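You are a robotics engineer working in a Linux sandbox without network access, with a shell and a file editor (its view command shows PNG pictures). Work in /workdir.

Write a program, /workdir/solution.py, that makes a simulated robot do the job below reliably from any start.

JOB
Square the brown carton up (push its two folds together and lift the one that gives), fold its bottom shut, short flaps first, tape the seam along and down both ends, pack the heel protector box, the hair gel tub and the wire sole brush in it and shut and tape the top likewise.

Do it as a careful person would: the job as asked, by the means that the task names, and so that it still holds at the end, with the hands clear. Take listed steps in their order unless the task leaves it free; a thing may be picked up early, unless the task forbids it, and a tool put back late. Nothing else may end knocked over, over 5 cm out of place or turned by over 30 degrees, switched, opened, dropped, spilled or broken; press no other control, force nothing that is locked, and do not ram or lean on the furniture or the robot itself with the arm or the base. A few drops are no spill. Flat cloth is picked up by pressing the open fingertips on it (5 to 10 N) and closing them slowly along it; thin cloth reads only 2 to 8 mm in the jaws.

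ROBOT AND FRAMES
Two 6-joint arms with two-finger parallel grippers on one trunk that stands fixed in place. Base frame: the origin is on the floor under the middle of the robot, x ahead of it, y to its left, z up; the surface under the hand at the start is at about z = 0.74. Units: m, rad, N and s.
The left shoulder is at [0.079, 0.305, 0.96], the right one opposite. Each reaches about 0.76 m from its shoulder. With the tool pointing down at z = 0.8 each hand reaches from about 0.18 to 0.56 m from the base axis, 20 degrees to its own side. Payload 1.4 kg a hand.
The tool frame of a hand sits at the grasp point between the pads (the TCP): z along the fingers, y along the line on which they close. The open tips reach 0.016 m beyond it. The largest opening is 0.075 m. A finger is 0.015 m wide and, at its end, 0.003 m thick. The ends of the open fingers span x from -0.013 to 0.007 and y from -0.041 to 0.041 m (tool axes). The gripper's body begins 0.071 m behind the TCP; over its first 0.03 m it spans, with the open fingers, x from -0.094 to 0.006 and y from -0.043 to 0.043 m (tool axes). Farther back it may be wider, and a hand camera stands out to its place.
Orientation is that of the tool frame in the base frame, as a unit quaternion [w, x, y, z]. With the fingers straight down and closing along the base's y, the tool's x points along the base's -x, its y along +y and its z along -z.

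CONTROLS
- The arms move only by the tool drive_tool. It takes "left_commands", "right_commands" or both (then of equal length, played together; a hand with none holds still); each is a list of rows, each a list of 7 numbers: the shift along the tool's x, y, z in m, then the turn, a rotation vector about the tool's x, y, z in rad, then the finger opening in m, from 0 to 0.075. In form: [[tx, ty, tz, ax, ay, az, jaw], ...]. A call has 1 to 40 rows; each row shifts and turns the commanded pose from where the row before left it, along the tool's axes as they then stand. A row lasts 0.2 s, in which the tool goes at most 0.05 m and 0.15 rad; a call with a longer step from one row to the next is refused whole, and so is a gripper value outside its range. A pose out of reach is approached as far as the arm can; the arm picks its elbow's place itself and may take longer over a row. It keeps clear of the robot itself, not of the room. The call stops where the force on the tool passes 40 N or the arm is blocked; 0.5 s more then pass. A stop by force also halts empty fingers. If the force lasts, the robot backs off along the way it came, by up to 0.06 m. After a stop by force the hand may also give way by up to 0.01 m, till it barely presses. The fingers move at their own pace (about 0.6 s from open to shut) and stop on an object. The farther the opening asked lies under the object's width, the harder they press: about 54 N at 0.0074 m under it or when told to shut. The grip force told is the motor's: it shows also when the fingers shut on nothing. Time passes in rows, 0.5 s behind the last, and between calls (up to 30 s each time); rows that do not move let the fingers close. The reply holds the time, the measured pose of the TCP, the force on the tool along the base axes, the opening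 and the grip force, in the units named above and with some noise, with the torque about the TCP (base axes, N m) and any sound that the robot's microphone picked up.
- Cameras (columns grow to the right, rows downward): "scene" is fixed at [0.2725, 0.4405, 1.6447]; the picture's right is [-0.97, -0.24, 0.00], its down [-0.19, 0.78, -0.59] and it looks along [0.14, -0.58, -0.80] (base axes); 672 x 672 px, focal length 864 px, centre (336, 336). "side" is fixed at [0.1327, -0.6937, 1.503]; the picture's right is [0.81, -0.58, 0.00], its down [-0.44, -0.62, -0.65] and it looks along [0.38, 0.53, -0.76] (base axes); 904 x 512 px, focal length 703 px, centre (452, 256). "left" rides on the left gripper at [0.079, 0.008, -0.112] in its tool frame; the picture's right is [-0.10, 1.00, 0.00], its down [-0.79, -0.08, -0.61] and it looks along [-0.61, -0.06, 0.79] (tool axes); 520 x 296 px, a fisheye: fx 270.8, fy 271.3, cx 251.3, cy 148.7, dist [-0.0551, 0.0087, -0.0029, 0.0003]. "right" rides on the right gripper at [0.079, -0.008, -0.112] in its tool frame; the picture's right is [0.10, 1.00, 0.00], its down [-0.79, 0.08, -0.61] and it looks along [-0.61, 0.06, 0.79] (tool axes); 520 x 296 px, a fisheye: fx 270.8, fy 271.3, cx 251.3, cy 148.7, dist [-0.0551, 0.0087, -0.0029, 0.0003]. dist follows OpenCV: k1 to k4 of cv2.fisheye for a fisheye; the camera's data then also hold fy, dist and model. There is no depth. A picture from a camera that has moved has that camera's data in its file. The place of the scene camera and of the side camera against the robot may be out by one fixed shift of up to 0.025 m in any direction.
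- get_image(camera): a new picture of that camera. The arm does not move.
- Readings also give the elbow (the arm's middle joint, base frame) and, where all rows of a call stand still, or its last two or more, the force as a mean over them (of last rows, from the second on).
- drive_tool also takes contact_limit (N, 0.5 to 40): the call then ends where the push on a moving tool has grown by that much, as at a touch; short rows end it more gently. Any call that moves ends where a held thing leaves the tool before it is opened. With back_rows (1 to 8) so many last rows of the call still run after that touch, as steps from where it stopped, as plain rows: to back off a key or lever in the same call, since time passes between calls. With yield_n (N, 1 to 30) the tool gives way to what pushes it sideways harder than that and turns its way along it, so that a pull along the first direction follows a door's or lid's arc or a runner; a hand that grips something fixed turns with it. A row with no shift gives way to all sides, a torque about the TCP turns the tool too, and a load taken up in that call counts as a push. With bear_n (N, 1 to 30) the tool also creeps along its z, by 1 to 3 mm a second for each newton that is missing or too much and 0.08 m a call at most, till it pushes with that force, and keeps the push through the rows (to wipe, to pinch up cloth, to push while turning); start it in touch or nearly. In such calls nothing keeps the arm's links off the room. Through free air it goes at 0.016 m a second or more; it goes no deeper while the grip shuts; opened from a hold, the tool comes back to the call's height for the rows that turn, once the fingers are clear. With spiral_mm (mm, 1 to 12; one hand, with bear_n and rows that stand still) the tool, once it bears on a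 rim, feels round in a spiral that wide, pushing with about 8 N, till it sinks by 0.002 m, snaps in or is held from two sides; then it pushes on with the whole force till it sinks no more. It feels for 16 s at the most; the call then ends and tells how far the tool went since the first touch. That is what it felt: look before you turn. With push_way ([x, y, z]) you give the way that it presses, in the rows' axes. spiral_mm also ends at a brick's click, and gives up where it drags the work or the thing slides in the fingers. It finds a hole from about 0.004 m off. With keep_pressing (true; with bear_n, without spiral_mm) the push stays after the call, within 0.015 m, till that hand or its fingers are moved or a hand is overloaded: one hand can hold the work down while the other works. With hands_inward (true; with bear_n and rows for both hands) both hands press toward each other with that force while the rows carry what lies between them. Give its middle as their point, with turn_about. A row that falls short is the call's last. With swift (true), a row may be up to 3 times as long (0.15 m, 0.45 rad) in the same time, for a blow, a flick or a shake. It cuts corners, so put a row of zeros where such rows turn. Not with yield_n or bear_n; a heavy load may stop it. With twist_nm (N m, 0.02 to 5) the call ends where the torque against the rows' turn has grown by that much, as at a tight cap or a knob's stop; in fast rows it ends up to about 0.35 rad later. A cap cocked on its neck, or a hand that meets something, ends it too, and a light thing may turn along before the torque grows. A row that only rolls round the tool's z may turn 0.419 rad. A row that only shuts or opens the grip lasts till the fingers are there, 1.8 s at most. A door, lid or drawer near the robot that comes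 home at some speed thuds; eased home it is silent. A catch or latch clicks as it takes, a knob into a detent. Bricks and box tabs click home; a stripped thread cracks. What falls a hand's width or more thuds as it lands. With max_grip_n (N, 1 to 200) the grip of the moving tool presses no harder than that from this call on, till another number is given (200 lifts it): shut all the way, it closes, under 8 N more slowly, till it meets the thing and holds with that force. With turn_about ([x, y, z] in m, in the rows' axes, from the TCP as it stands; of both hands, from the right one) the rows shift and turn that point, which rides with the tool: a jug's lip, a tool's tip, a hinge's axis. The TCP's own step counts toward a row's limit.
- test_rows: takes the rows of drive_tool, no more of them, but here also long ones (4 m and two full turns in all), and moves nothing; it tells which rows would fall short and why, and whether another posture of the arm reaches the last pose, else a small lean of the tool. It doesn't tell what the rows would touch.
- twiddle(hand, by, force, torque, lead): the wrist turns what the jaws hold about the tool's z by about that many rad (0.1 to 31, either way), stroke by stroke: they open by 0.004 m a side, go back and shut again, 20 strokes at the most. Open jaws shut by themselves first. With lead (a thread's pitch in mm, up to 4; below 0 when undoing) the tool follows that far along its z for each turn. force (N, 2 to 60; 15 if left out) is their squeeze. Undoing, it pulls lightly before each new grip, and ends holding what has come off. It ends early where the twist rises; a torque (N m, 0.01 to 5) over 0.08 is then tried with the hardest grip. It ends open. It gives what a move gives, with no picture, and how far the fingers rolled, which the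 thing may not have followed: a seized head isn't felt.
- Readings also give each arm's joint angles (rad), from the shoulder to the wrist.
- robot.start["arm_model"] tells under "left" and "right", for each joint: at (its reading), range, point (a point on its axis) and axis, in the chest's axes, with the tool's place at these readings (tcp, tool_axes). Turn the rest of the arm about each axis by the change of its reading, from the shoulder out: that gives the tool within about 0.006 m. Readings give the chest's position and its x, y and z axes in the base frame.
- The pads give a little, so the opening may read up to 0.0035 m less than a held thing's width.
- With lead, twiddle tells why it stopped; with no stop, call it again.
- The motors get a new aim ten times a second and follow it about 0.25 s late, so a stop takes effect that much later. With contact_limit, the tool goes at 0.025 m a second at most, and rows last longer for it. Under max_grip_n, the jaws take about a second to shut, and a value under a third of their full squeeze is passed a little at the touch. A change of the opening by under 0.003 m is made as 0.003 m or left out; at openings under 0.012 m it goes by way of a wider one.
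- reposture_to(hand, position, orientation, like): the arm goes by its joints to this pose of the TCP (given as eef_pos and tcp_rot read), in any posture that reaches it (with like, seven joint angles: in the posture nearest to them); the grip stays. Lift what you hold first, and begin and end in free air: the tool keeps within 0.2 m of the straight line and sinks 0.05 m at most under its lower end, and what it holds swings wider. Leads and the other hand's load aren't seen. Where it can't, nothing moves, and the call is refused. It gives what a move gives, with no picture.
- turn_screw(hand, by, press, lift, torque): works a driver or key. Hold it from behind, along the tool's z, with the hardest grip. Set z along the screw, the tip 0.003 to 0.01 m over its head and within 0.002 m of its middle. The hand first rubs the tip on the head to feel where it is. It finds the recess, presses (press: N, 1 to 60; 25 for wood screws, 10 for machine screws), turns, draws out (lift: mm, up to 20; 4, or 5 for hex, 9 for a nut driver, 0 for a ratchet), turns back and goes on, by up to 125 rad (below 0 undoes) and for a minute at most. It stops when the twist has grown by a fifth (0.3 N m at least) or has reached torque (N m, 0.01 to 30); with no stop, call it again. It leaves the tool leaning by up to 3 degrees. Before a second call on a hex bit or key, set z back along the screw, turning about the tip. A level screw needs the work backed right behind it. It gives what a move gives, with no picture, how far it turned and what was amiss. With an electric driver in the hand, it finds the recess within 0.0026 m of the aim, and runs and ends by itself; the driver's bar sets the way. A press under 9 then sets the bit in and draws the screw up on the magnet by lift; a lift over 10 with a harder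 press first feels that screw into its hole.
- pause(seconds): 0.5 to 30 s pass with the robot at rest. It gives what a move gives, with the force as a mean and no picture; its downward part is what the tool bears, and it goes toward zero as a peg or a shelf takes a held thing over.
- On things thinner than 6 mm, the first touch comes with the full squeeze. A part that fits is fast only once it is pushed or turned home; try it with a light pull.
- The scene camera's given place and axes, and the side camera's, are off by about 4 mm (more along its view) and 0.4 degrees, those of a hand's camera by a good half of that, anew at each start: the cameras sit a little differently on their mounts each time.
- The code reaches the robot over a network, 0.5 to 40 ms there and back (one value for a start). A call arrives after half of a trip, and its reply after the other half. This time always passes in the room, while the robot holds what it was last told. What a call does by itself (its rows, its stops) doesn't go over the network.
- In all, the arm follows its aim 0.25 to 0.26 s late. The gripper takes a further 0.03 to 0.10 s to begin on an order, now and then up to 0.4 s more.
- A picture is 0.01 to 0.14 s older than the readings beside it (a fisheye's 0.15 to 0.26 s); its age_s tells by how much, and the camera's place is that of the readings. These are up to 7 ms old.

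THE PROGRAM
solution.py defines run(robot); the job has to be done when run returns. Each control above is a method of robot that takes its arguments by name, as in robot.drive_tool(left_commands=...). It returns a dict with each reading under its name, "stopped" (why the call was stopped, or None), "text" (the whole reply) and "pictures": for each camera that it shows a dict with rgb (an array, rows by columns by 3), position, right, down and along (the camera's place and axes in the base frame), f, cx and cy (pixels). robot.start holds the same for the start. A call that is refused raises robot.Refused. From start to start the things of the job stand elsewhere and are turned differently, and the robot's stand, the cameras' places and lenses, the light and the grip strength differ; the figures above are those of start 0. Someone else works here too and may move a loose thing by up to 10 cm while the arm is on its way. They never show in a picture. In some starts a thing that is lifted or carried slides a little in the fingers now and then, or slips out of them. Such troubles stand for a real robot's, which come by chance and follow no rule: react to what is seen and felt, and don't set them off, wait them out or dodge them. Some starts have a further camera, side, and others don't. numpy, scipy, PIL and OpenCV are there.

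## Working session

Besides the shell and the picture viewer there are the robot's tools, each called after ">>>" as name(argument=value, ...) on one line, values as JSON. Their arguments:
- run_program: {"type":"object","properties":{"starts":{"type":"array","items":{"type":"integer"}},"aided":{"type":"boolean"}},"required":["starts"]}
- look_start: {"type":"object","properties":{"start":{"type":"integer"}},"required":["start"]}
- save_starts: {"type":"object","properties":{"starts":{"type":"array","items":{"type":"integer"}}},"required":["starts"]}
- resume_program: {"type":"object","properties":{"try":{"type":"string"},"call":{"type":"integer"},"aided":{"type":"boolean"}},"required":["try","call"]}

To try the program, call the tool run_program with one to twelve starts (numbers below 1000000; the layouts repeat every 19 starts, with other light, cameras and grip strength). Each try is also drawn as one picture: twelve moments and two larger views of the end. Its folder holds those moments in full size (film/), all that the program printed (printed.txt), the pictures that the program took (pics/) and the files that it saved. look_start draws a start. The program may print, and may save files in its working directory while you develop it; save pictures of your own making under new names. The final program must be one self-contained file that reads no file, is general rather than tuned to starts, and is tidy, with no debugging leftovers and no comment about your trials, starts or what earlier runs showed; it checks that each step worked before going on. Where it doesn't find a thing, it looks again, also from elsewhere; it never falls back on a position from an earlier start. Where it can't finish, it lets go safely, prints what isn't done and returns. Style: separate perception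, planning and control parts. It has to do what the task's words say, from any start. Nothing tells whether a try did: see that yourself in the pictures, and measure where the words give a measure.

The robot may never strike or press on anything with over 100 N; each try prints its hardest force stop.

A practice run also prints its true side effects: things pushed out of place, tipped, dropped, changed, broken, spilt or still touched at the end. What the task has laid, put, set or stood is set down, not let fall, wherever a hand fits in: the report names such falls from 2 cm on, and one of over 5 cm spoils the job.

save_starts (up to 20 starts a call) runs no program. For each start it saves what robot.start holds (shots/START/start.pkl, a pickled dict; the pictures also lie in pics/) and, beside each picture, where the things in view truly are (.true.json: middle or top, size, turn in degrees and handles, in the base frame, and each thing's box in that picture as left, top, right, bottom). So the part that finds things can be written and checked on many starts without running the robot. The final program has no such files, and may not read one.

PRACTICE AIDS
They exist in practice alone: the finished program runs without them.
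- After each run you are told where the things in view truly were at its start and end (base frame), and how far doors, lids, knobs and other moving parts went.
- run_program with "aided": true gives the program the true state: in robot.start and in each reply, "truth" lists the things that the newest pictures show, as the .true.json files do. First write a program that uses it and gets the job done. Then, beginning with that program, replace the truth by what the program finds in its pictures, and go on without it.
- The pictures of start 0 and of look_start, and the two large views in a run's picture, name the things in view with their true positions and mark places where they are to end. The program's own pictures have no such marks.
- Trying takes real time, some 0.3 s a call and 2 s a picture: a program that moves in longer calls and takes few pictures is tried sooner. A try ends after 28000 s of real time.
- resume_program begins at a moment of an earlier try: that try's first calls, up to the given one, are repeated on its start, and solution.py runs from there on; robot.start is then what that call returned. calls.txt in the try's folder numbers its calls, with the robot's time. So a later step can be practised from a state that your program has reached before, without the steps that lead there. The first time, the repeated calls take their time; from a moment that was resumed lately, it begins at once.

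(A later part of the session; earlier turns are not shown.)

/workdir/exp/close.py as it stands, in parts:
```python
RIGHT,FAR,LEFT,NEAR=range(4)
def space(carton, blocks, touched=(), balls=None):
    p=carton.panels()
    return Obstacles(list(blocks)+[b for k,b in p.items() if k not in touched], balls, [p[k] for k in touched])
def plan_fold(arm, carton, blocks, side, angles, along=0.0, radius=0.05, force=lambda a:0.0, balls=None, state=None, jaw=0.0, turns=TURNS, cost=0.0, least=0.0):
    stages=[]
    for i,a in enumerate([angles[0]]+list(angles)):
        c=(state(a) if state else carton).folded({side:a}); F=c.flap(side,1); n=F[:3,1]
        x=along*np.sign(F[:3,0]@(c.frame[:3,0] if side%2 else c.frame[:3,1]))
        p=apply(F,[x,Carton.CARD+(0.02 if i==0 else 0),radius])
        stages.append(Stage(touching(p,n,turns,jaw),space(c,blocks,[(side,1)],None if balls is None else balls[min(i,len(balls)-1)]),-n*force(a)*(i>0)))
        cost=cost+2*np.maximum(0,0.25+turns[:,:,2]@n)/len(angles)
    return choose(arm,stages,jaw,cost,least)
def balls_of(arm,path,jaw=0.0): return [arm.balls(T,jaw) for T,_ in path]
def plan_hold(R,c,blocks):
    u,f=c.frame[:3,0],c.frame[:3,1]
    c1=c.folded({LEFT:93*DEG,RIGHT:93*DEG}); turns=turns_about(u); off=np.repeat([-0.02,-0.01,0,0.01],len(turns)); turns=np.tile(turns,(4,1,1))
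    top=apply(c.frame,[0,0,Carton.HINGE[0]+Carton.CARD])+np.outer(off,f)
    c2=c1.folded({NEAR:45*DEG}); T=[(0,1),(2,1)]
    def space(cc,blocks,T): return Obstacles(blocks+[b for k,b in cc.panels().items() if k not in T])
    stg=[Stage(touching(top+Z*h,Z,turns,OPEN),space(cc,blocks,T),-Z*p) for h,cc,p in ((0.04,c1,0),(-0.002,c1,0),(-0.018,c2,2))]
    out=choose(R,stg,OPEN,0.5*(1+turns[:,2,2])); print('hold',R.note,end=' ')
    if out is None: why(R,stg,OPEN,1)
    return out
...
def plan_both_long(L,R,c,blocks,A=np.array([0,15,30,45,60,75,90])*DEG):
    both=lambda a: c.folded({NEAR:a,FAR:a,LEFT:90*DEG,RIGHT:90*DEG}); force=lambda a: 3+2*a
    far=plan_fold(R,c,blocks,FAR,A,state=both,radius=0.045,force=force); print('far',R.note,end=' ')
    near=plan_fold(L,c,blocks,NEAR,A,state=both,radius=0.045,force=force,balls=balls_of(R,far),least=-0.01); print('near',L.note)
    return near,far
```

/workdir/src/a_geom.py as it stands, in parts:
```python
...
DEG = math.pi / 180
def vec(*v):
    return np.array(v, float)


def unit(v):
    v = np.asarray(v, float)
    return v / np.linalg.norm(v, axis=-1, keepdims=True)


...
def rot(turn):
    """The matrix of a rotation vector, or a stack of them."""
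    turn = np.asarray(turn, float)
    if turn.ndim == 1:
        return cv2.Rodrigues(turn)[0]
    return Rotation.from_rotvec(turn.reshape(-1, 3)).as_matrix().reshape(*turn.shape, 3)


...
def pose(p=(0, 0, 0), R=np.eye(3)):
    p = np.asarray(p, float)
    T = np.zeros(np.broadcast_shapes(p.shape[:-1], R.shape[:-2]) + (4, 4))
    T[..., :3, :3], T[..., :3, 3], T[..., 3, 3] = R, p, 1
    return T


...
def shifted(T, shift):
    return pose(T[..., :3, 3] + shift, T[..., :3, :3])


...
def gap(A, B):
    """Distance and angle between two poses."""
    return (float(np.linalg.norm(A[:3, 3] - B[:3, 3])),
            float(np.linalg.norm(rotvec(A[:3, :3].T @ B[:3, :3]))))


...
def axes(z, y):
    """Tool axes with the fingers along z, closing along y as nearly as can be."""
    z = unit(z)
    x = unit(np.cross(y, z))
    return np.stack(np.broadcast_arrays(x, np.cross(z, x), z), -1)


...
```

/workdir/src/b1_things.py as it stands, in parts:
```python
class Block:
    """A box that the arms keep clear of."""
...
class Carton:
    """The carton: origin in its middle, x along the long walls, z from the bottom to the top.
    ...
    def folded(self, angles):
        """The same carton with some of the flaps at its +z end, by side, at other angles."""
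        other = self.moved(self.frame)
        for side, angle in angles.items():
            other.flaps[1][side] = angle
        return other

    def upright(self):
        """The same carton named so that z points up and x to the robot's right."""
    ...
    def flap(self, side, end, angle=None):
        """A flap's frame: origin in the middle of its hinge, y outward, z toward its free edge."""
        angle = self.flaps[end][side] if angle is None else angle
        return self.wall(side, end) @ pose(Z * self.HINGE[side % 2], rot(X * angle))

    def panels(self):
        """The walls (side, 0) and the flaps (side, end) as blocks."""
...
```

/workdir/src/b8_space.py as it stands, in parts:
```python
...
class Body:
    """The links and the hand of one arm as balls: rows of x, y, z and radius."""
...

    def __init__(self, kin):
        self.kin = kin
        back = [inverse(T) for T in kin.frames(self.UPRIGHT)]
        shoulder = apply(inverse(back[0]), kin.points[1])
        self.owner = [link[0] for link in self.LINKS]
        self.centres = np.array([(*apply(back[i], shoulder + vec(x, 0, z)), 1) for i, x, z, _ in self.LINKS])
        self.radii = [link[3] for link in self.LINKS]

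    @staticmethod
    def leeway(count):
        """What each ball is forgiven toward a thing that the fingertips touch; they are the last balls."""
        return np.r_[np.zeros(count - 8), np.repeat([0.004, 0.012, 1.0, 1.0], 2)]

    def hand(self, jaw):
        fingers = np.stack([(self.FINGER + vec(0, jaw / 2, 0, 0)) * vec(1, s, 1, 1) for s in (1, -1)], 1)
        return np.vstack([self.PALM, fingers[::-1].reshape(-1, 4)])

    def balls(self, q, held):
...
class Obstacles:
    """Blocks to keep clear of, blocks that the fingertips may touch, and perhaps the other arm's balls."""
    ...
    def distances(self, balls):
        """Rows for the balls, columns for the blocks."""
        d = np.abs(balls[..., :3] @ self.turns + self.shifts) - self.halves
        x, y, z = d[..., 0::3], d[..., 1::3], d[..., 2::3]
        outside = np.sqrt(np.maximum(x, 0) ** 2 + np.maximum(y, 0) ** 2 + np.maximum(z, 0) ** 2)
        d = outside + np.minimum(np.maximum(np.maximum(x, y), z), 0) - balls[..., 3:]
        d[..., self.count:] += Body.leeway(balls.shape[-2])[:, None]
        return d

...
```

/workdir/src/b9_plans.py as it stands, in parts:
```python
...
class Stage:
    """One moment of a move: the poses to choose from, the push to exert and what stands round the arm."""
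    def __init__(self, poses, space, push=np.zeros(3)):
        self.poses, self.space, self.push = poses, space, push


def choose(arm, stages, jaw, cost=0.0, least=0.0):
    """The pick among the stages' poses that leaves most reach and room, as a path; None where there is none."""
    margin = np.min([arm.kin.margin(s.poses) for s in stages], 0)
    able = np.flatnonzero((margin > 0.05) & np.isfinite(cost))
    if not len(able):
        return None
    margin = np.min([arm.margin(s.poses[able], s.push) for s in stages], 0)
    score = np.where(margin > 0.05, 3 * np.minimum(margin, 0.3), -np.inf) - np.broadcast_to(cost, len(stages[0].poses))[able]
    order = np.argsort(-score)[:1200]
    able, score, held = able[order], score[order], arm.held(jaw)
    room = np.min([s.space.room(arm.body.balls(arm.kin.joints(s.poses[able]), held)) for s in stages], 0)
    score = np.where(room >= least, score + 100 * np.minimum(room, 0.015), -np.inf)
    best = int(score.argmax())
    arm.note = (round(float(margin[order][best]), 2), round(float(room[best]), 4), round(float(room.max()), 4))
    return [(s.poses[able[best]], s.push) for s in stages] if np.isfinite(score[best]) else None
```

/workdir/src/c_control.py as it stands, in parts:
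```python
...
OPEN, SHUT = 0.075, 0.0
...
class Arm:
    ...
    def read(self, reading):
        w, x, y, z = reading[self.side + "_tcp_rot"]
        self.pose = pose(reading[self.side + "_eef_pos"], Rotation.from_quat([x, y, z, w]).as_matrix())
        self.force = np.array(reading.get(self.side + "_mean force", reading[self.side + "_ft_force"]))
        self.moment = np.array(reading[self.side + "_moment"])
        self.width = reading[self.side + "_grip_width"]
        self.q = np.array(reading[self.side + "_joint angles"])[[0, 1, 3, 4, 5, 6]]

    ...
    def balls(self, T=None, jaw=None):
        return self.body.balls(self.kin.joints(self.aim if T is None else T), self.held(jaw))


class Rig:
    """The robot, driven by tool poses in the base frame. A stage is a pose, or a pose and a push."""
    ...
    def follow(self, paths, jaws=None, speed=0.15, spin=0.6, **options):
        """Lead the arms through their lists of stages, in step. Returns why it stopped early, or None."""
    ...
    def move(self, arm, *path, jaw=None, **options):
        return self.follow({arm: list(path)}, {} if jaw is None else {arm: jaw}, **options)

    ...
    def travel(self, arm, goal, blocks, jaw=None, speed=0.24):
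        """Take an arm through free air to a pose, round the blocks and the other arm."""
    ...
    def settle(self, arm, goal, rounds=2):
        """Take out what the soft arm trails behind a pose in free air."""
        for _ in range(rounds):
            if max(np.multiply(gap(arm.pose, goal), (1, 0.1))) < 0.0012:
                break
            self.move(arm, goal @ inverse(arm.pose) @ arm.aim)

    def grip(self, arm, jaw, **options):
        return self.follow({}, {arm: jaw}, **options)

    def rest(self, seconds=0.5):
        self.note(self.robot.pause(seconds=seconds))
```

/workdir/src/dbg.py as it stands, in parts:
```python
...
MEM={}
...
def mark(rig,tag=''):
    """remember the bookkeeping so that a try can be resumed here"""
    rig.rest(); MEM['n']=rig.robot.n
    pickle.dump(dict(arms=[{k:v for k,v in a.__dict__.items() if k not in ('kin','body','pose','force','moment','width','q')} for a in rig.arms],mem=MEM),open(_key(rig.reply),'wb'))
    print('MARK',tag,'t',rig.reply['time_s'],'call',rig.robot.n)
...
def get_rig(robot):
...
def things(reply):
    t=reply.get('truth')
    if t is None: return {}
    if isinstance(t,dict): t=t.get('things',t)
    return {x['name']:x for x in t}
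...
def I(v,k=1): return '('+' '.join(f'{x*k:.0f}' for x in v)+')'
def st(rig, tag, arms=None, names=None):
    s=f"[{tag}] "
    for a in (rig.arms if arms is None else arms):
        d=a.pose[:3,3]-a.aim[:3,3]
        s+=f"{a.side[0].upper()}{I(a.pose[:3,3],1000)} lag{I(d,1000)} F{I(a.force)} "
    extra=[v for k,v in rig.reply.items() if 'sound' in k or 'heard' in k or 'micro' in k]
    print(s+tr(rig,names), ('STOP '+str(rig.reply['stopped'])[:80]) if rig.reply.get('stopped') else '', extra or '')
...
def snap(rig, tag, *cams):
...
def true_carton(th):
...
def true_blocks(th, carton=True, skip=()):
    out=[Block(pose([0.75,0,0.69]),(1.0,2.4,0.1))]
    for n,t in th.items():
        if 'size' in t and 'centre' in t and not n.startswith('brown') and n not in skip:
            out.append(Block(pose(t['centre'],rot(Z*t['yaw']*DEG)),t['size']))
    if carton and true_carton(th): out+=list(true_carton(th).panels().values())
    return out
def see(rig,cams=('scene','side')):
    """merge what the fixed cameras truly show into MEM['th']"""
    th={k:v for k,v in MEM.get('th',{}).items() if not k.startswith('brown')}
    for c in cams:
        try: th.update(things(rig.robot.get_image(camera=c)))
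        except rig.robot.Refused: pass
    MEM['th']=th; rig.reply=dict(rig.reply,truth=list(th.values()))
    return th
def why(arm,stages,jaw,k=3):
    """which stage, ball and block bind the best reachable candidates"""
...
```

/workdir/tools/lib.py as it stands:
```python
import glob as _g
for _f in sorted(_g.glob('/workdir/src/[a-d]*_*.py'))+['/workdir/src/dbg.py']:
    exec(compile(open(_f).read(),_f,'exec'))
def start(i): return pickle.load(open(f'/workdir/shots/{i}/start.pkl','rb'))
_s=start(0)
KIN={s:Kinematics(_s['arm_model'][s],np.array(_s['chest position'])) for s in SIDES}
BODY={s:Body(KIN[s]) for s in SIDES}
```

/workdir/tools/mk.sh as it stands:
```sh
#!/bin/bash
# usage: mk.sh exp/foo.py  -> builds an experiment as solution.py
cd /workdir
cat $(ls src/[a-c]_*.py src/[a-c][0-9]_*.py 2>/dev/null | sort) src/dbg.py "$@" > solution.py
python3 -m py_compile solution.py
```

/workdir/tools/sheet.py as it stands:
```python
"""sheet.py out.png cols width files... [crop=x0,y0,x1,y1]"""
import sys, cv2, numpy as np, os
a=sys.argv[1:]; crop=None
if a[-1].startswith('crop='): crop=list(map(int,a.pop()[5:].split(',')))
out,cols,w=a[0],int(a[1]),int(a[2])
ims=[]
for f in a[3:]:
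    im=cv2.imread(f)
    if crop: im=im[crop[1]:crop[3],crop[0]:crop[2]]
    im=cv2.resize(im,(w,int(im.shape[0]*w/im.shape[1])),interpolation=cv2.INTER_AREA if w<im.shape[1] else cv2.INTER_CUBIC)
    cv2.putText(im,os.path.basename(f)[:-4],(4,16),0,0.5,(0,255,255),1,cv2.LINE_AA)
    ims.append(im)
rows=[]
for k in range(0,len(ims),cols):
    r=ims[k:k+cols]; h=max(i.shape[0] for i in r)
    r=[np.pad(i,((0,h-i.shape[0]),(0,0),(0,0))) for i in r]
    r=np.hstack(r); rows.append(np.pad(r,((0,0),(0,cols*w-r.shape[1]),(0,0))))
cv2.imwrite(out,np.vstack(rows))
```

>>> resume_program(try="022_start15", call=126, aided=true)

```text
start 15: the program ran to its end; ended at 184 s after 23 calls; force stops 0; side effects: carton back bottom is still touched; carton front bottom is still touched; picture: runs/026_start15/film.png
truly, at the start (base frame, m): brown carton middle [0.442, -0.12, 0.742], turned -86.0 degrees; heel protector box middle [0.568, 0.175, 0.764], turned 72.0 degrees; brown carton inside top [0.4, -0.123, 0.808], turned -86.0 degrees; hair gel tub middle [0.475, 0.141, 0.766], turned 69.0 degrees; wire sole brush middle [0.416, 0.207, 0.761], turned 66.0 degrees; brown carton left bottom flap middle [0.362, -0.09, 0.748], turned to 0.0 degrees (shut 90.0, open 0.0); brown carton front bottom flap middle [0.361, -0.125, 0.742], turned to 0.0 degrees (shut 90.0, open 0.0); brown carton left wall middle [0.44, -0.085, 0.748], turned to 2.0 degrees (shut 90.0, open 0.0); goods board middle [0.492, 0.177, 0.744], turned 69.0 degrees; brown carton back bottom flap middle [0.369, -0.255, 0.75], turned to 0.0 degrees (shut 90.0, open 0.0); brown carton right bottom flap middle [0.375, -0.29, 0.744], turned to -0.0 degrees (shut 90.0, open 0.0);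 brown carton back wall middle [0.45, -0.25, 0.75], turned to 178.0 degrees (shut 90.0, open 0.0); brown carton left top flap middle [0.517, -0.08, 0.748], turned to 0.0 degrees (shut 90.0, open 0.0); brown carton front top flap middle [0.523, -0.115, 0.742], turned to 0.0 degrees (shut 90.0, open 0.0); brown carton right wall middle [0.452, -0.285, 0.744], turned to 2.0 degrees (shut 90.0, open 0.0); brown carton back top flap middle [0.531, -0.245, 0.75], turned to 0.0 degrees (shut 90.0, open 0.0)
truly, at the end (base frame, m): brown carton middle [0.441, -0.131, 0.854], turned -63.0 degrees; heel protector box middle [0.568, 0.175, 0.764], turned 72.0 degrees; brown carton inside top [0.501, -0.101, 0.896], turned -63.0 degrees; hair gel tub middle [0.479, 0.206, 0.774], turned 96.0 degrees; wire sole brush middle [0.416, 0.207, 0.761], turned 66.0 degrees; brown carton front bottom flap middle [0.454, -0.124, 0.932], turned to 24.8 degrees (shut 90.0, open 0.0); brown carton back bottom flap middle [0.539, -0.079, 0.925], turned to 44.9 degrees (shut 90.0, open 0.0); brown carton left bottom flap middle [0.471, -0.038, 0.899], turned to 87.1 degrees (shut 90.0, open 0.0); brown carton right bottom flap middle [0.531, -0.161, 0.901], turned to 84.8 degrees (shut 90.0, open 0.0); brown carton back wall middle [0.56, -0.068, 0.853], turned to 88.9 degrees (shut 90.0, open 0.0); brown carton left wall middle [0.455, -0.008, 0.854], turned to 91.1 degrees (shut 90.0, open 0.0); brown carton right wall middle [0.546, -0.191, 0.853], turned to 91.1 degrees (shut 90.0, open 0.0); brown carton front top flap middle [0.439, -0.132, 0.773], turned to -4.8 degrees (shut 90.0, open 0.0); brown carton back top flap middle [0.555, -0.071, 0.772], turned to 9.3 degrees (shut 90.0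, open 0.0); brown carton left top flap middle [0.455, -0.008, 0.776], turned to -0.3 degrees (shut 90.0, open 0.0); brown carton right top flap middle [0.546, -0.191, 0.776], turned to 0.0 degrees (shut 90.0, open 0.0)
truly, parts that move: brown carton left bottom flap turns from 90 (shut) to 0 (open) degrees: 0 at the start, 0 to 146.1 on the way, 87.1 at the end; brown carton front bottom flap turns from 90 (shut) to 0 (open) degrees: 0 at the start, -1.4 to 24.8 on the way, 24.8 at the end; brown carton left wall turns from 90 (shut) to 0 (open) degrees: 2 at the start, 2 to 91.1 on the way, 91.1 at the end; brown carton back bottom flap turns from 90 (shut) to 0 (open) degrees: 0 at the start, -1.4 to 44.9 on the way, 44.9 at the end; brown carton right bottom flap turns from 90 (shut) to 0 (open) degrees: -0 at the start, -0 to 144.8 on the way, 84.8 at the end; brown carton back wall turns from 90 (shut) to 0 (open) degrees: 178 at the start, 88.9 to 178 on the way, 88.9 at the end; brown carton left top flap turns from 90 (shut) to 0 (open) degrees: 0 at the start, -0.3 to 0 on the way, -0.3 at the end; brown carton front top flap turns from 90 (shut) to 0 (open) degrees: 0 at the start, -4.8 to 1.1 on the way, -4.8 at the end
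resume at [150.9      0.4397  -0.0439   0.9842   0.4981  -0.1725   0.9826] nearest 0.00026457513110644565
crease (0.38, 0.0166, 0.0166) [down] R(440 -23 884) lag(-4 2 2) F(-7 -5 1) box(487 -100 854) yaw-66 up(0 0 -100)|W 87 87|b 131 78 -1 -1|t -0 0 1 0  
[pinch] R(438 -12 884) lag(-2 0 1) F(-5 -6 0) box(486 -92 854) yaw-67 up(-0 0 -100)|W 87 87|b 146 78 -1 -1|t -0 0 1 0  
0.0265
[out] R(444 -24 969) lag(-0 1 2) F(3 2 1) box(487 -94 854) yaw-67 up(-0 -0 -100)|W 87 87|b 93 78 -1 -1|t -0 0 1 0  
crease (0.4, 0.0157, 0.0157) [down] R(510 -174 881) lag(-3 1 -1) F(0 -0 3) box(487 -94 854) yaw-66 up(-0 -0 -100)|W 87 87|b 82 127 -1 -1|t -0 0 1 0  
[pinch] R(515 -184 883) lag(-3 4 0) F(6 3 1) box(487 -97 854) yaw-66 up(0 -0 -100)|W 87 87|b 82 145 -1 -1|t -0 0 1 0  
0.0267
[out] R(513 -173 969) lag(-1 2 2) F(-10 -4 -4) box(487 -97 854) yaw-66 up(-0 -0 -100)|W 87 87|b 82 93 -1 -1|t -0 0 1 0  
MARK  t 169.5 call 66
far (0.34, 0.0116, 0.0118) near (0.31, 0.0042, 0.0042)
[long1] L(402 -121 948) lag(-3 0 4) F(-5 1 1) R(544 -68 961) lag(-1 1 1) F(12 5 4) box(480 -101 854) yaw-66 up(-0 -0 -100)|W 88 88|b 82 84 4 8|t -0 0 1 0  
[long3] L(414 -122 947) lag(-10 -9 4) F(-6 -3 3) R(531 -76 957) lag(6 2 -2) F(-4 -2 -4) box(488 -101 854) yaw-65 up(0 0 -100)|W 90 90|b 82 83 10 25|t -0 0 -0 1  
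[long5] L(423 -120 944) lag(-18 -15 13) F(-11 1 6) R(531 -75 956) lag(24 10 10) F(9 4 4) box(490 -102 854) yaw-64 up(-0 -0 -100)|W 90 90|b 82 83 22 27|t -0 0 -1 1  
[long7] L(435 -122 938) lag(-16 -21 27) F(-9 -2 9) R(526 -77 944) lag(29 13 22) F(10 4 8) box(500 -100 854) yaw-63 up(-1 -0 -100)|W 91 91|b 87 85 25 45|t -0 0 -5 9  
MARK  t 184.1 call 73
```

```bash
cd /workdir
grep -n pause runs/026_start15/calls.txt | tail -3
cat > exp/h1.py <<'E'
def run(robot):
    rig=get_rig(robot); L,R=rig.arms
    th=see(rig); c=true_carton(th).upright(); B=true_blocks(th,False); A=lambda c: B+list(c.panels().values())
    near,far=plan_both_long(L,R,c,B)
    rig.travel(R,far[0][0],A(c),jaw=SHUT); rig.travel(L,near[0][0],A(c),jaw=SHUT)
    rig.follow({L:near[:3],R:far[:3]},speed=0.05); st(rig,'long15')
    for F in (8,12,16,20):
        rig.follow({a:[(p[3][0],unit(p[3][1])*F)] for a,p in ((L,near),(R,far))},speed=0.03); rig.rest(1); st(rig,f'F{F}')
        if min(true_carton(things(rig.reply)).upright().flaps[1][[1,3]])>33*DEG: break
    for k in (5,7):
        rig.follow({a:[(T,unit(f)*9) for T,f in p[k-1:k+1]] for a,p in ((L,near),(R,far))},speed=0.04); st(rig,f'long{k}')
    MEM['near']=near; MEM['far']=far
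    mark(rig); snap(rig,'shut','scene','side')
E
tools/mk.sh exp/close.py exp/h1.py
```

```text
126:126 150.9 s pause
142:142 169.5 s pause
149:149 184.1 s pause
```

>>> resume_program(try="026_start15", call=142, aided=true)

```text
start 15: the program ran to its end; ended at 197 s after 18 calls; force stops 0; side effects: carton back bottom is still touched; carton front bottom is still touched; picture: runs/027_start15/film.png
truly, at the start (base frame, m): brown carton middle [0.442, -0.12, 0.742], turned -86.0 degrees; heel protector box middle [0.568, 0.175, 0.764], turned 72.0 degrees; brown carton inside top [0.4, -0.123, 0.808], turned -86.0 degrees; hair gel tub middle [0.475, 0.141, 0.766], turned 69.0 degrees; wire sole brush middle [0.416, 0.207, 0.761], turned 66.0 degrees; brown carton left bottom flap middle [0.362, -0.09, 0.748], turned to 0.0 degrees (shut 90.0, open 0.0); brown carton front bottom flap middle [0.361, -0.125, 0.742], turned to 0.0 degrees (shut 90.0, open 0.0); brown carton left wall middle [0.44, -0.085, 0.748], turned to 2.0 degrees (shut 90.0, open 0.0); goods board middle [0.492, 0.177, 0.744], turned 69.0 degrees; brown carton back bottom flap middle [0.369, -0.255, 0.75], turned to 0.0 degrees (shut 90.0, open 0.0); brown carton right bottom flap middle [0.375, -0.29, 0.744], turned to -0.0 degrees (shut 90.0, open 0.0); brown carton back wall middle [0.45, -0.25, 0.75], turned to 178.0 degrees (shut 90.0, open 0.0); brown carton left top flap middle [0.517, -0.08, 0.748], turned to 0.0 degrees (shut 90.0, open 0.0); brown carton front top flap middle [0.523, -0.115, 0.742], turned to 0.0 degrees (shut 90.0, open 0.0); brown carton right wall middle [0.452, -0.285, 0.744], turned to 2.0 degrees (shut 90.0, open 0.0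); brown carton back top flap middle [0.531, -0.245, 0.75], turned to 0.0 degrees (shut 90.0, open 0.0)
truly, at the end (base frame, m): brown carton middle [0.464, -0.103, 0.848], turned -97.0 degrees; heel protector box middle [0.568, 0.175, 0.764], turned 72.0 degrees; brown carton inside top [0.516, -0.11, 0.907], turned -97.0 degrees; hair gel tub middle [0.479, 0.206, 0.774], turned 96.0 degrees; wire sole brush middle [0.416, 0.207, 0.761], turned 66.0 degrees; brown carton front bottom flap middle [0.435, -0.099, 0.923], turned to -12.3 degrees (shut 90.0, open 0.0); brown carton right bottom flap middle [0.507, -0.18, 0.911], turned to 87.6 degrees (shut 90.0, open 0.0); brown carton left bottom flap middle [0.521, -0.043, 0.913], turned to 81.6 degrees (shut 90.0, open 0.0); brown carton front top flap middle [0.49, -0.106, 0.771], turned to 5.6 degrees (shut 90.0, open 0.0); brown carton back bottom flap middle [0.551, -0.119, 0.952], turned to 35.3 degrees (shut 90.0, open 0.0); brown carton left wall middle [0.541, -0.013, 0.867], turned to 87.7 degrees (shut 90.0, open 0.0); brown carton right wall middle [0.515, -0.215, 0.867], turned to 87.7 degrees (shut 90.0, open 0.0); brown carton back wall middle [0.591, -0.124, 0.886], turned to 92.3 degrees (shut 90.0, open 0.0); brown carton left top flap middle [0.562, -0.015, 0.792], turned to -0.3 degrees (shut 90.0, open 0.0); brown carton right top flap middle [0.537, -0.217, 0.792], turned to 0.0 degrees (shut 90.0, open 0.0); brown carton back top flap middle [0.613, -0.127, 0.807], turned to 1.4 degrees (shut 90.0, open 0.0)
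truly, parts that move: brown carton left bottom flap turns from 90 (shut) to 0 (open) degrees: 0 at the start, 0 to 146.1 on the way, 81.6 at the end; brown carton front bottom flap turns from 90 (shut) to 0 (open) degrees: 0 at the start, -20.9 to 14.7 on the way, -12.3 at the end; brown carton left wall turns from 90 (shut) to 0 (open) degrees: 2 at the start, 2 to 89.3 on the way, 87.7 at the end; brown carton back bottom flap turns from 90 (shut) to 0 (open) degrees: 0 at the start, -1.4 to 35.3 on the way, 35.3 at the end; brown carton right bottom flap turns from 90 (shut) to 0 (open) degrees: -0 at the start, -0 to 144.8 on the way, 87.6 at the end; brown carton back wall turns from 90 (shut) to 0 (open) degrees: 178 at the start, 90.7 to 178 on the way, 92.3 at the end; brown carton left top flap turns from 90 (shut) to 0 (open) degrees: 0 at the start, -0.3 to 0 on the way, -0.3 at the end; brown carton front top flap turns from 90 (shut) to 0 (open) degrees: 0 at the start, -8.9 to 5.6 on the way, 5.6 at the end
resume at [169.5      0.36     0.1993   1.0315   0.513   -0.1732   0.9694] nearest 0.0002828427124745879
far (0.34, 0.0116, 0.0118) near (0.31, 0.0042, 0.0042)
[long15] L(408 -122 948) lag(-7 -4 3) F(-5 -2 1) R(539 -71 960) lag(3 2 -1) F(-5 -2 -4) box(484 -101 854) yaw-65 up(0 0 -100)|W 88 88|b 82 84 8 14|t -0 0 0 0  
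[F8] L(417 -119 945) lag(-7 -6 3) F(-10 -1 4) R(522 -78 952) lag(-3 -1 -8) F(8 4 3) box(487 -100 854) yaw-65 up(0 0 -100)|W 89 89|b 84 85 15 33|t -0 0 -1 2  
[F12] L(436 -101 940) lag(12 13 -2) F(-5 -3 5) R(480 -97 934) lag(-45 -19 -25) F(6 3 6) box(518 -81 854) yaw-66 up(0 0 -100)|W 87 87|b 82 88 0 34|t -0 0 -7 2  
[F16] L(434 -100 935) lag(10 13 -7) F(-10 -4 6) R(470 -101 931) lag(-55 -23 -28) F(9 4 7) box(520 -80 854) yaw-66 up(0 0 -100)|W 87 87|b 82 88 -10 34|t -0 0 -9 3  
   TEXT right hand out of reach, approached as far as the arm can: row 5 (row 5: the arm would meet the other arm; short by 0.004 m and 0.017 rad)
[F20] L(432 -88 905) lag(0 0 0) F(-9 -6 2) R(455 -106 924) lag(-0 -0 -0) F(8 3 6) box(520 -81 855) yaw-67 up(2 1 -100)|W 87 87|b 82 88 -21 33|t -0 0 -7 1  
   TEXT stops so far: 1 | stopped in row 1 (left hand): the arm was blocked (hand on something outside); the commanded pose is now the measured one
[long5] L(430 -96 907) lag(0 0 0) F(-1 0 -1) R(468 -100 930) lag(0 0 0) F(0 0 0) box(520 -90 858) yaw-73 up(5 1 -100)|W 88 88|b 82 88 -7 33|t -0 0 -0 1 STOP stopped in row 1 (left hand): the arm was blocked (hand on something outside); t 
   TEXT stops so far: 1
[long7] L(441 -75 851) lag(-11 26 -60) F(-3 4 3) R(463 -108 894) lag(-35 -18 -28) F(3 2 6) box(528 -114 867) yaw-97 up(28 -4 -96)|W 88 88|b 82 88 -12 35|t -0 0 6 1  
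MARK  t 197.3 call 82
```

```bash
cd /workdir && cat >> exp/close.py <<'E'
def plan_roll(arm,c,blocks,side,angles=np.array([0,15,30,45,60,76])*DEG,push=8):
    """pinch a long flap near its left end and turn it in"""
    u=c.frame[:3,0]; s=np.sign(c.flap(side,1)[:3,0]@u)
    psi=np.arange(30,131,5)*DEG
    z=np.outer(np.sin(psi),X*s)-np.outer(np.cos(psi),Z)
    holds=pose((-s*0.078,Carton.CARD/2,0.047),np.concatenate([axes(z,Y),axes(z,-Y)]))
    back=holds@pose(-Z*0.055); stages=[]
    for a,h,p in [(angles[0],back,0)]+[(a,holds,push) for a in angles]+[(angles[-1],back,0)]:
        cc=c.folded({side:a,LEFT:90*DEG,RIGHT:90*DEG})
        sp=Obstacles(blocks+[b for k,b in cc.panels().items() if k not in ((side,1),(LEFT,1),(LEFT,0))])
        stages.append(Stage(cc.flap(side,1)@h,sp,-Z*p))
    out=choose(arm,stages,0.01,np.tile(np.abs(psi-75*DEG),2)*0.3); print('roll',side,arm.note,end=' ')
    if out is None: why(arm,stages,0.01,1)
    return out
def plan_second(R,c,blocks,side,balls):
    c=c.folded({LEFT:90*DEG,RIGHT:90*DEG,4-side:76*DEG})
    out=plan_fold(R,c,blocks,side,np.array([0,15,30,45,60,75,90])*DEG,along=0.0,radius=0.045,force=lambda a:4.0,balls=[balls]); print('second',R.note)
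    return out
E
cat > tmp/t.py <<'E'
exec(open('/workdir/tools/lib.py').read()); exec(open('/workdir/exp/close.py').read())
class Rb: start=start(15)
rig=Rig(Rb); L,R=rig.arms
TAB=[Block(pose([0.75,0,0.69]),(1.0,2.4,0.1))]
for z in (0.8545,0.792):
  for x,y,yaw in ((.487,-.1,-66),(.42,-.2,-90),(.42,-.2,-65),(.42,-.1,-90),(.42,0,-75)):
    c=Carton(pose([x,y,z],rot(Z*yaw*DEG))).folded({0:1.4,2:1.4})
    if z<0.8: c.flaps[-1][:]=90*DEG
    print(z,x,y,yaw)
    for side in (NEAR,FAR):
        p=plan_roll(L,c,TAB,side)
        if p: print(I(p[1][0][:3,2],100),I(p[1][0][:3,0],100),end=' '); plan_second(R,c,TAB,4-side,L.balls(p[-2][0],0))
E
python3 tmp/t.py
```

```text
0.8545 0.487 -0.1 -66
roll 3 (0.3, 0.0156, 0.0304) (40 -90 -17) (-7 16 -98) second (0.26, 0.0064, 0.0071)
roll 1 (0.07, 0.0081, 0.0081) (39 -88 -26) (-11 24 -97) second (0.69, 0.0186, 0.0206)
0.8545 0.42 -0.2 -90
roll 3 (0.35, 0.023, 0.0376) (0 -100 -9) (-0 9 -100) second (0.32, 0.0115, 0.0133)
roll 1 (0.24, 0.0156, 0.0416) (0 -98 -17) (-0 17 -98) second (0.36, 0.0161, 0.0207)
0.8545 0.42 -0.2 -65
roll 3 (0.21, 0.0156, 0.023) (42 -89 -17) (-7 16 -98) second (0.32, 0.0109, 0.0127)
roll 1 (0.09, 0.0155, 0.0155) (42 -89 -17) (-7 16 -98) second (0.5, 0.0196, 0.0206)
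0.8545 0.42 -0.1 -90
roll 3 (0.21, 0.0304, 0.0304) (0 -100 -0) (-0 0 -100) second (0.31, 0.0122, 0.0136)
roll 1 (0.14, 0.0155, 0.0304) (0 -98 -17) (-0 17 -98) second (0.67, 0.0197, 0.0207)
0.8545 0.42 0 -75
roll 3 (0.14, 0.023, 0.023) (26 -96 -9) (-2 8 -100) second (0.36, 0.0086, 0.0095)
roll 1 (0.29, -0.0198, -0.0126)  z (85 -51 -17) x (48 86 -17) rooms (76 37 37 37 4 -10 -13 16) ball,block 24 9 (-13)
0.792 0.487 -0.1 -66
roll 3 (0.12, 0.0156, 0.0156) (40 -90 -17) (-7 16 -98) second (0.34, 0.0072, 0.0088)
roll 1 (0.32, -0.0182, -0.0126)  z (91 -37 -17) x (34 93 -17) rooms (76 37 37 37 4 -10 -13 16) ball,block 24 9 (-13)
0.792 0.42 -0.2 -90
roll 3 (0.31, 0.023, 0.0304) (0 -100 -9) (-0 9 -100) second (0.28, 0.0135, 0.015)
roll 1 (0.06, 0.0007, 0.0007) (0 -94 -34) (-0 34 -94) second (0.67, 0.0163, 0.0204)
0.792 0.42 -0.2 -65
roll 3 (0.12, 0.0081, 0.0081) (41 -88 -26) (-11 23 -97) second (0.29, 0.013, 0.0134)
roll 1 (0.37, -0.0127, -0.0069)  z (75 -65 -10) x (62 75 -22) rooms (66 40 40 40 16 -3 -7 45) ball,block 25 9 (-7)
0.792 0.42 -0.1 -90
roll 3 (0.14, 0.023, 0.023) (0 -100 -9) (-0 9 -100) second (0.42, 0.0136, 0.015)
roll 1 (0.16, -0.0198, -0.0191)  z (79 -57 -20) x (56 82 -14) rooms (80 35 35 35 2 -18 -19 0) ball,block 20 9 (-19)
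0.792 0.42 0 -75
roll 3 (0.08, 0.0156, 0.0156) (25 -95 -17) (-4 17 -98) second (0.36, 0.0097, 0.0112)
roll 1 (0.08, 0.0156, 0.0156) no reach; best 0.017843174235686154 [0.86, 0.93, 1.1, 0.89, 0.67, 0.51, 0.09, 0.02]
```

```bash
cd /workdir && cat > exp/h1.py <<'E'
def run(robot):
    rig=get_rig(robot); L,R=rig.arms
    th=see(rig); c=true_carton(th).upright(); B=true_blocks(th,False); A=lambda c: B+list(c.panels().values())
    p=plan_roll(L,c,B,NEAR); far=plan_second(R,c,B,FAR,L.balls(p[-2][0],0))
    rig.travel(R,far[0][0],A(c),jaw=SHUT); rig.travel(L,p[0][0],A(c),jaw=0.03)
    rig.move(L,p[1][0],speed=0.06); rig.grip(L,SHUT); st(rig,'pinch',[L]); print(L.width)
    L.point=vec(0,0,0)
    for k in (2,4,6):
        rig.move(L,*p[k-1:k+1],speed=0.04,spin=0.4); st(rig,f'roll{k}',[L]); print('   ',round(gap(L.pose,L.aim)[1]/DEG),L.width,L.moment)
    for k in (3,5,7):
        rig.move(R,*far[k-2:k+1],speed=0.05); st(rig,f'far{k}',[R])
    MEM['p']=p; MEM['far']=far
    mark(rig); snap(rig,'shut','scene','side')
    for F in (8,14):
        rig.move(R,(far[-1][0],-Z*F),speed=0.03); st(rig,f'F{F}',[R])
E
tools/mk.sh exp/close.py exp/h1.py
```

```text
(no output)
```

>>> resume_program(try="026_start15", call=142, aided=true)

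```text
start 15: the program ran to its end; ended at 196 s after 17 calls; force stops 0; side effects: carton front bottom is still touched; carton back bottom is still touched; picture: runs/028_start15/film.png
truly, at the start (base frame, m): brown carton middle [0.442, -0.12, 0.742], turned -86.0 degrees; heel protector box middle [0.568, 0.175, 0.764], turned 72.0 degrees; brown carton inside top [0.4, -0.123, 0.808], turned -86.0 degrees; hair gel tub middle [0.475, 0.141, 0.766], turned 69.0 degrees; wire sole brush middle [0.416, 0.207, 0.761], turned 66.0 degrees; brown carton left bottom flap middle [0.362, -0.09, 0.748], turned to 0.0 degrees (shut 90.0, open 0.0); brown carton front bottom flap middle [0.361, -0.125, 0.742], turned to 0.0 degrees (shut 90.0, open 0.0); brown carton left wall middle [0.44, -0.085, 0.748], turned to 2.0 degrees (shut 90.0, open 0.0); goods board middle [0.492, 0.177, 0.744], turned 69.0 degrees; brown carton back bottom flap middle [0.369, -0.255, 0.75], turned to 0.0 degrees (shut 90.0, open 0.0); brown carton right bottom flap middle [0.375, -0.29, 0.744], turned to -0.0 degrees (shut 90.0, open 0.0); brown carton back wall middle [0.45, -0.25, 0.75], turned to 178.0 degrees (shut 90.0, open 0.0); brown carton left top flap middle [0.517, -0.08, 0.748], turned to 0.0 degrees (shut 90.0, open 0.0); brown carton front top flap middle [0.523, -0.115, 0.742], turned to 0.0 degrees (shut 90.0, open 0.0); brown carton right wall middle [0.452, -0.285, 0.744], turned to 2.0 degrees (shut 90.0, open 0.0); brown carton back top flap middle [0.531, -0.245, 0.75], turned to 0.0 degrees (shut 90.0, open 0.0)
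truly, at the end (base frame, m): brown carton middle [0.412, -0.125, 0.856], turned -69.0 degrees; heel protector box middle [0.568, 0.175, 0.764], turned 72.0 degrees; brown carton inside top [0.475, -0.1, 0.897], turned -69.0 degrees; hair gel tub middle [0.479, 0.206, 0.774], turned 96.0 degrees; wire sole brush middle [0.416, 0.207, 0.761], turned 66.0 degrees; brown carton back bottom flap middle [0.526, -0.087, 0.932], turned to 26.7 degrees (shut 90.0, open 0.0); brown carton left bottom flap middle [0.449, -0.04, 0.9], turned to 89.3 degrees (shut 90.0, open 0.0); brown carton left wall middle [0.438, -0.009, 0.855], turned to 87.2 degrees (shut 90.0, open 0.0); brown carton front bottom flap middle [0.443, -0.113, 0.911], turned to 77.8 degrees (shut 90.0, open 0.0); brown carton back wall middle [0.538, -0.082, 0.854], turned to 92.8 degrees (shut 90.0, open 0.0); brown carton right bottom flap middle [0.502, -0.167, 0.9], turned to 88.2 degrees (shut 90.0, open 0.0); brown carton left top flap middle [0.437, -0.009, 0.778], turned to -0.3 degrees (shut 90.0, open 0.0); brown carton right wall middle [0.512, -0.198, 0.855], turned to 87.2 degrees (shut 90.0, open 0.0); brown carton front top flap middle [0.411, -0.125, 0.775], turned to 1.5 degrees (shut 90.0, open 0.0); brown carton right top flap middle [0.511, -0.199, 0.778], turned to 0.0 degrees (shut 90.0, open 0.0); goods board middle [0.492, 0.177, 0.744], turned 69.0 degrees
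truly, parts that move: brown carton left bottom flap turns from 90 (shut) to 0 (open) degrees: 0 at the start, 0 to 89.4 on the way, 89.3 at the end; brown carton front bottom flap turns from 90 (shut) to 0 (open) degrees: 0 at the start, -1.4 to 80.8 on the way, 77.8 at the end; brown carton left wall turns from 90 (shut) to 0 (open) degrees: 2 at the start, 2 to 89.4 on the way, 87.2 at the end; brown carton back bottom flap turns from 90 (shut) to 0 (open) degrees: 0 at the start, -1.4 to 40.3 on the way, 26.7 at the end; brown carton right bottom flap turns from 90 (shut) to 0 (open) degrees: -0 at the start, -0 to 92.7 on the way, 88.2 at the end; brown carton back wall turns from 90 (shut) to 0 (open) degrees: 178 at the start, 90.6 to 178 on the way, 92.8 at the end; brown carton left top flap turns from 90 (shut) to 0 (open) degrees: 0 at the start, -0.3 to 0 on the way, -0.3 at the end; brown carton front top flap turns from 90 (shut) to 0 (open) degrees: 0 at the start, 0 to 2.1 on the way, 1.5 at the end
resume at [169.5      0.36     0.1993   1.0315   0.513   -0.1732   0.9694] nearest 0.0002828427124745879
roll 3 (0.4, 0.0149, 0.0369) second (0.26, 0.0062, 0.0069)
[pinch] L(393 -49 954) lag(0 0 5) F(-1 1 1) box(483 -93 855) yaw-63 up(-1 -1 -100)|W 88 88|b 82 79 6 -1|t -0 0 1 0  
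0.0025
[roll2] L(402 -45 946) lag(-2 -1 -2) F(1 1 5) box(484 -94 854) yaw-64 up(-0 0 -100)|W 89 89|b 82 79 20 -1|t -0 0 1 0  
    2 0.0027 [-0.43 -0.57 -0.09]
[roll4] L(437 -35 960) lag(13 1 23) F(-6 5 12) box(503 -99 872) yaw-62 up(-17 -15 -97)|W 89 89|b 84 81 27 9|t -0 0 1 -1  
    12 0.0034 [ 1.36 -0.9   0.08]
[roll6] L(429 -31 908) lag(-7 -1 -8) F(-2 -1 5) box(488 -100 855) yaw-66 up(-1 1 -100)|W 87 87|b 89 88 81 -0|t -0 0 1 2  
    3 0.0028 [-0.49 -0.52 -0.12]
[far3] R(536 -89 958) lag(5 1 0) F(13 4 3) box(478 -103 855) yaw-68 up(-0 1 -100)|W 87 87|b 89 88 81 16|t -0 0 2 -1  
[far5] R(527 -92 954) lag(13 5 9) F(8 3 6) box(477 -103 855) yaw-68 up(-0 1 -100)|W 87 87|b 89 88 81 26|t -0 0 2 -1  
[far7] R(529 -91 951) lag(24 10 29) F(6 2 9) box(478 -103 855) yaw-68 up(-0 1 -100)|W 87 87|b 89 88 81 28|t -0 0 2 -1  
MARK  t 192.7 call 79
[F8] R(522 -94 936) lag(17 7 14) F(4 1 7) box(478 -103 854) yaw-68 up(-0 0 -100)|W 87 87|b 89 88 81 40|t -0 0 2 -1  
   TEXT stops so far: 1 | stopped in row 6 (right hand): the arm was blocked; the commanded pose is now the measured one
[F14] R(542 -86 945) lag(0 0 0) F(0 0 1) box(475 -104 855) yaw-69 up(-1 -1 -100)|W 87 87|b 89 88 78 26|t -0 0 2 -1 STOP stopped in row 6 (right hand): the arm was blocked; the commanded pose is now th
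```

```bash
cd /workdir && python3 tools/sheet.py tmp/a.png 1 700 runs/028_start15/s001_shut_scene.png crop=230,40,580,400; python3 tools/sheet.py tmp/b1.png 1 700 runs/028_start15/s002_shut_side.png crop=330,70,530,276;  python3 tools/sheet.py tmp/a.png 2 700 tmp/a.png tmp/b1.png
```

```text
(no output)
```

View /workdir/tmp/a.png

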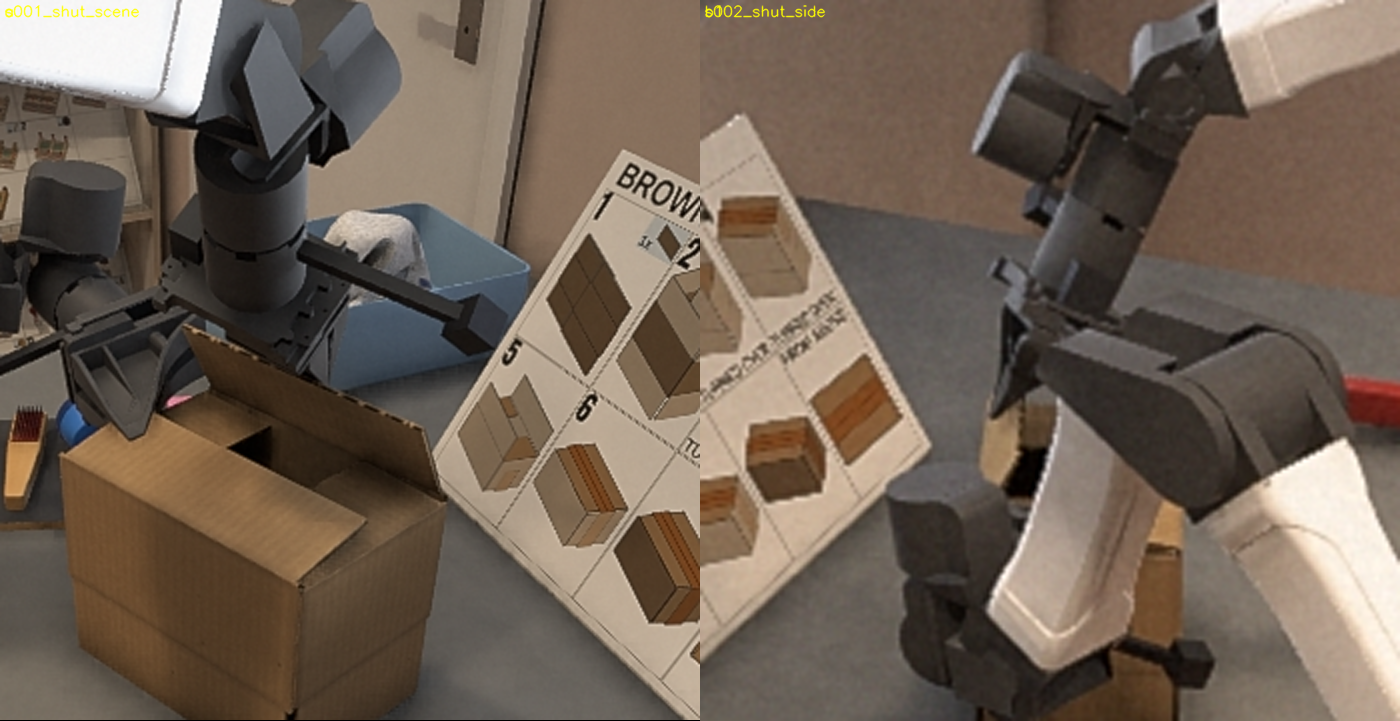

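```bash
cd /workdir && python3 - <<'E'
s=open('src/b8_space.py').read()
a=s.index('    @staticmethod\n    def leeway'); b=s.index('    def hand(self, jaw)')
s=s[:a]+s[b:]
s=s.replace("        d[..., self.count:] += Body.leeway(balls.shape[-2])[:, None]\n","        d[..., -Body.ENDS:, self.count:] = np.inf\n")
s=s.replace("\n    def __init__(self, kin):\n        self.kin = kin","    ENDS = 8  # so many of the last balls are the slim ends of the two fingers\n\n    def __init__(self, kin):\n        self.kin = kin")
open('src/b8_space.py','w').write(s)
s=open('src/b9_plans.py').read()
s=s.replace("100 * np.minimum(room, 0.015)","75 * np.minimum(room, 0.02)")
open('src/b9_plans.py','w').write(s)
s=open('exp/close.py').read()
s=s.replace('''def space(carton, blocks, touched=(), balls=None):
    p=carton.panels()
    return Obstacles(list(blocks)+[b for k,b in p.items() if k not in touched], balls, [p[k] for k in touched])''','''def space(carton, blocks, touched=(), balls=None, also=()):
    p=carton.panels()
    return Obstacles(list(blocks)+[b for k,b in p.items() if k not in touched], balls, [p[k] for k in touched]+list(also))''')
s=s.replace("space(c,blocks,[(side,1)],None if balls is None else balls[min(i,len(balls)-1)])","space(c,blocks,[(side,1),(side,0)]+[(k,1) for k in range(4) if c.flaps[1][k]>80*DEG and a>70*DEG and k!=side],None if balls is None else balls[min(i,len(balls)-1)],[c.folded({side:max(c.flaps[1][side]*0,a-25*DEG)}).panels()[side,1]])")
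s=s.replace("        cost=cost+2*np.maximum(0,0.25+turns[:,:,2]@n)/len(angles)","        into=-turns[:,:,2]@n; cost=cost+np.where(into<-0.3,np.inf,2*np.maximum(0,0.25-into)/len(angles))")
s=s.replace("for h,cc,p in ((0.04,c1,0),(-0.002,c1,0),(-0.018,c2,2))]","for h,cc,p in ((0.04,c1,0),(-0.006,c1,1),(-0.006,c2,1))]")
s=s.replace("def plan_hold(R,c,blocks):","def plan_hold(R,c,blocks,balls=None):").replace("return Obstacles(blocks+[b for k,b in cc.panels().items() if k not in T])","return Obstacles(blocks+[b for k,b in cc.panels().items() if k not in T],balls)")
open('exp/close.py','w').write(s)
E
cat > exp/h1.py <<'E'
def run(robot):
    rig=get_rig(robot); L,R=rig.arms
    th=see(rig); c=true_carton(th).upright(); B=true_blocks(th,False); A=lambda c: B+list(c.panels().values())
    p=plan_roll(L,c,B,NEAR)
    rig.travel(L,p[0][0],A(c),jaw=0.03)
    rig.move(L,p[1][0],speed=0.06); rig.grip(L,SHUT); L.point=vec(0,0,0); rig.move(L,p[1]); st(rig,'pinch',[L])
    c=true_carton(see(rig)).upright()
    hold=plan_hold(R,c,B,L.balls(p[4][0],0))
    rig.travel(R,hold[0][0],A(c),jaw=OPEN); rig.settle(R,hold[0][0]); d=R.aim[:3,3]-hold[0][0][:3,3]
    rig.move(R,(shifted(hold[1][0],d),hold[1][1]),speed=0.04); st(rig,'hold',[R])
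    rig.move(L,*p[2:5],speed=0.04,spin=0.4); st(rig,f'roll',[L])
    rig.move(R,shifted(hold[0][0],Z*0.01),speed=0.1)
    rig.move(L,*p[5:7],speed=0.04,spin=0.4); st(rig,f'roll',[L])
    c=true_carton(see(rig)).upright()
    far=plan_second(R,c,B,FAR,L.balls()); print(I(far[0][0][:3,2],100),I(far[0][0][:3,0],100))
    rig.travel(R,far[0][0],A(c),jaw=SHUT)
    for k in (3,5,7):
        rig.move(R,*far[k-2:k+1],speed=0.05); st(rig,f'far{k}',[R])
    MEM['p']=p; MEM['far']=far
    mark(rig)
    for F in (8,14):
        rig.move(R,(far[-1][0],-Z*F),speed=0.03); st(rig,f'F{F}',[R])
E
cat > tmp/t.py <<'E'
exec(open('/workdir/tools/lib.py').read()); exec(open('/workdir/exp/close.py').read())
class Rb: start=start(15)
rig=Rig(Rb); L,R=rig.arms
TAB=[Block(pose([0.75,0,0.69]),(1.0,2.4,0.1))]
for z in (0.8545,0.792):
  for x,y,yaw in ((.487,-.1,-66),(.42,-.2,-90),(.42,-.2,-65),(.42,-.1,-80)):
    c=Carton(pose([x,y,z],rot(Z*yaw*DEG))).folded({0:1.4,2:1.4})
    if z<0.8: c.flaps[-1][:]=90*DEG
    p=plan_roll(L,c,TAB,NEAR); plan_hold(R,c,TAB,L.balls(p[4][0],0)); f=plan_second(R,c,TAB,FAR,L.balls(p[-2][0],0)); print(I(f[1][0][:3,2],100),I(f[1][0][:3,0],100))
E
python3 tmp/t.py; tools/mk.sh exp/close.py exp/h1.py
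```

```text
roll 3 (0.3, 0.0156, 0.0304) hold (0.23, 0.0101, 0.0101) second (0.1, 0.0056, 0.0056)
(31 0 -95) (-0 100 -0)
roll 3 (0.35, 0.023, 0.0376) hold (0.49, 0.0101, 0.0101) second (0.38, 0.0115, 0.0133)
(21 55 -81) (-92 -15 -35)
roll 3 (0.12, 0.023, 0.023) hold (0.49, 0.0101, 0.0101) second (0.32, 0.0109, 0.0127)
(31 0 -95) (-82 -50 -27)
roll 3 (0.21, 0.023, 0.0304) hold (0.42, 0.0101, 0.0101) second (0.35, 0.0111, 0.0123)
(4 71 -71) (-69 -49 -53)
roll 3 (0.12, 0.0156, 0.0156) hold (0.51, 0.0101, 0.0101) second (0.34, 0.0072, 0.0078)
(31 0 -95) (-48 87 -15)
roll 3 (0.31, 0.023, 0.0304) hold (0.72, 0.0101, 0.0101) second (0.3, 0.0128, 0.0148)
(4 59 -81) (-70 -56 -45)
roll 3 (0.12, 0.0081, 0.0081) hold (0.73, 0.0101, 0.0101) second (0.29, 0.013, 0.0134)
(16 0 -99) (-86 -50 -14)
roll 3 (0.21, 0.0156, 0.0156) hold (0.65, 0.0101, 0.0101) second (0.29, 0.0116, 0.0141)
(-13 69 -71) (20 -68 -71)
```

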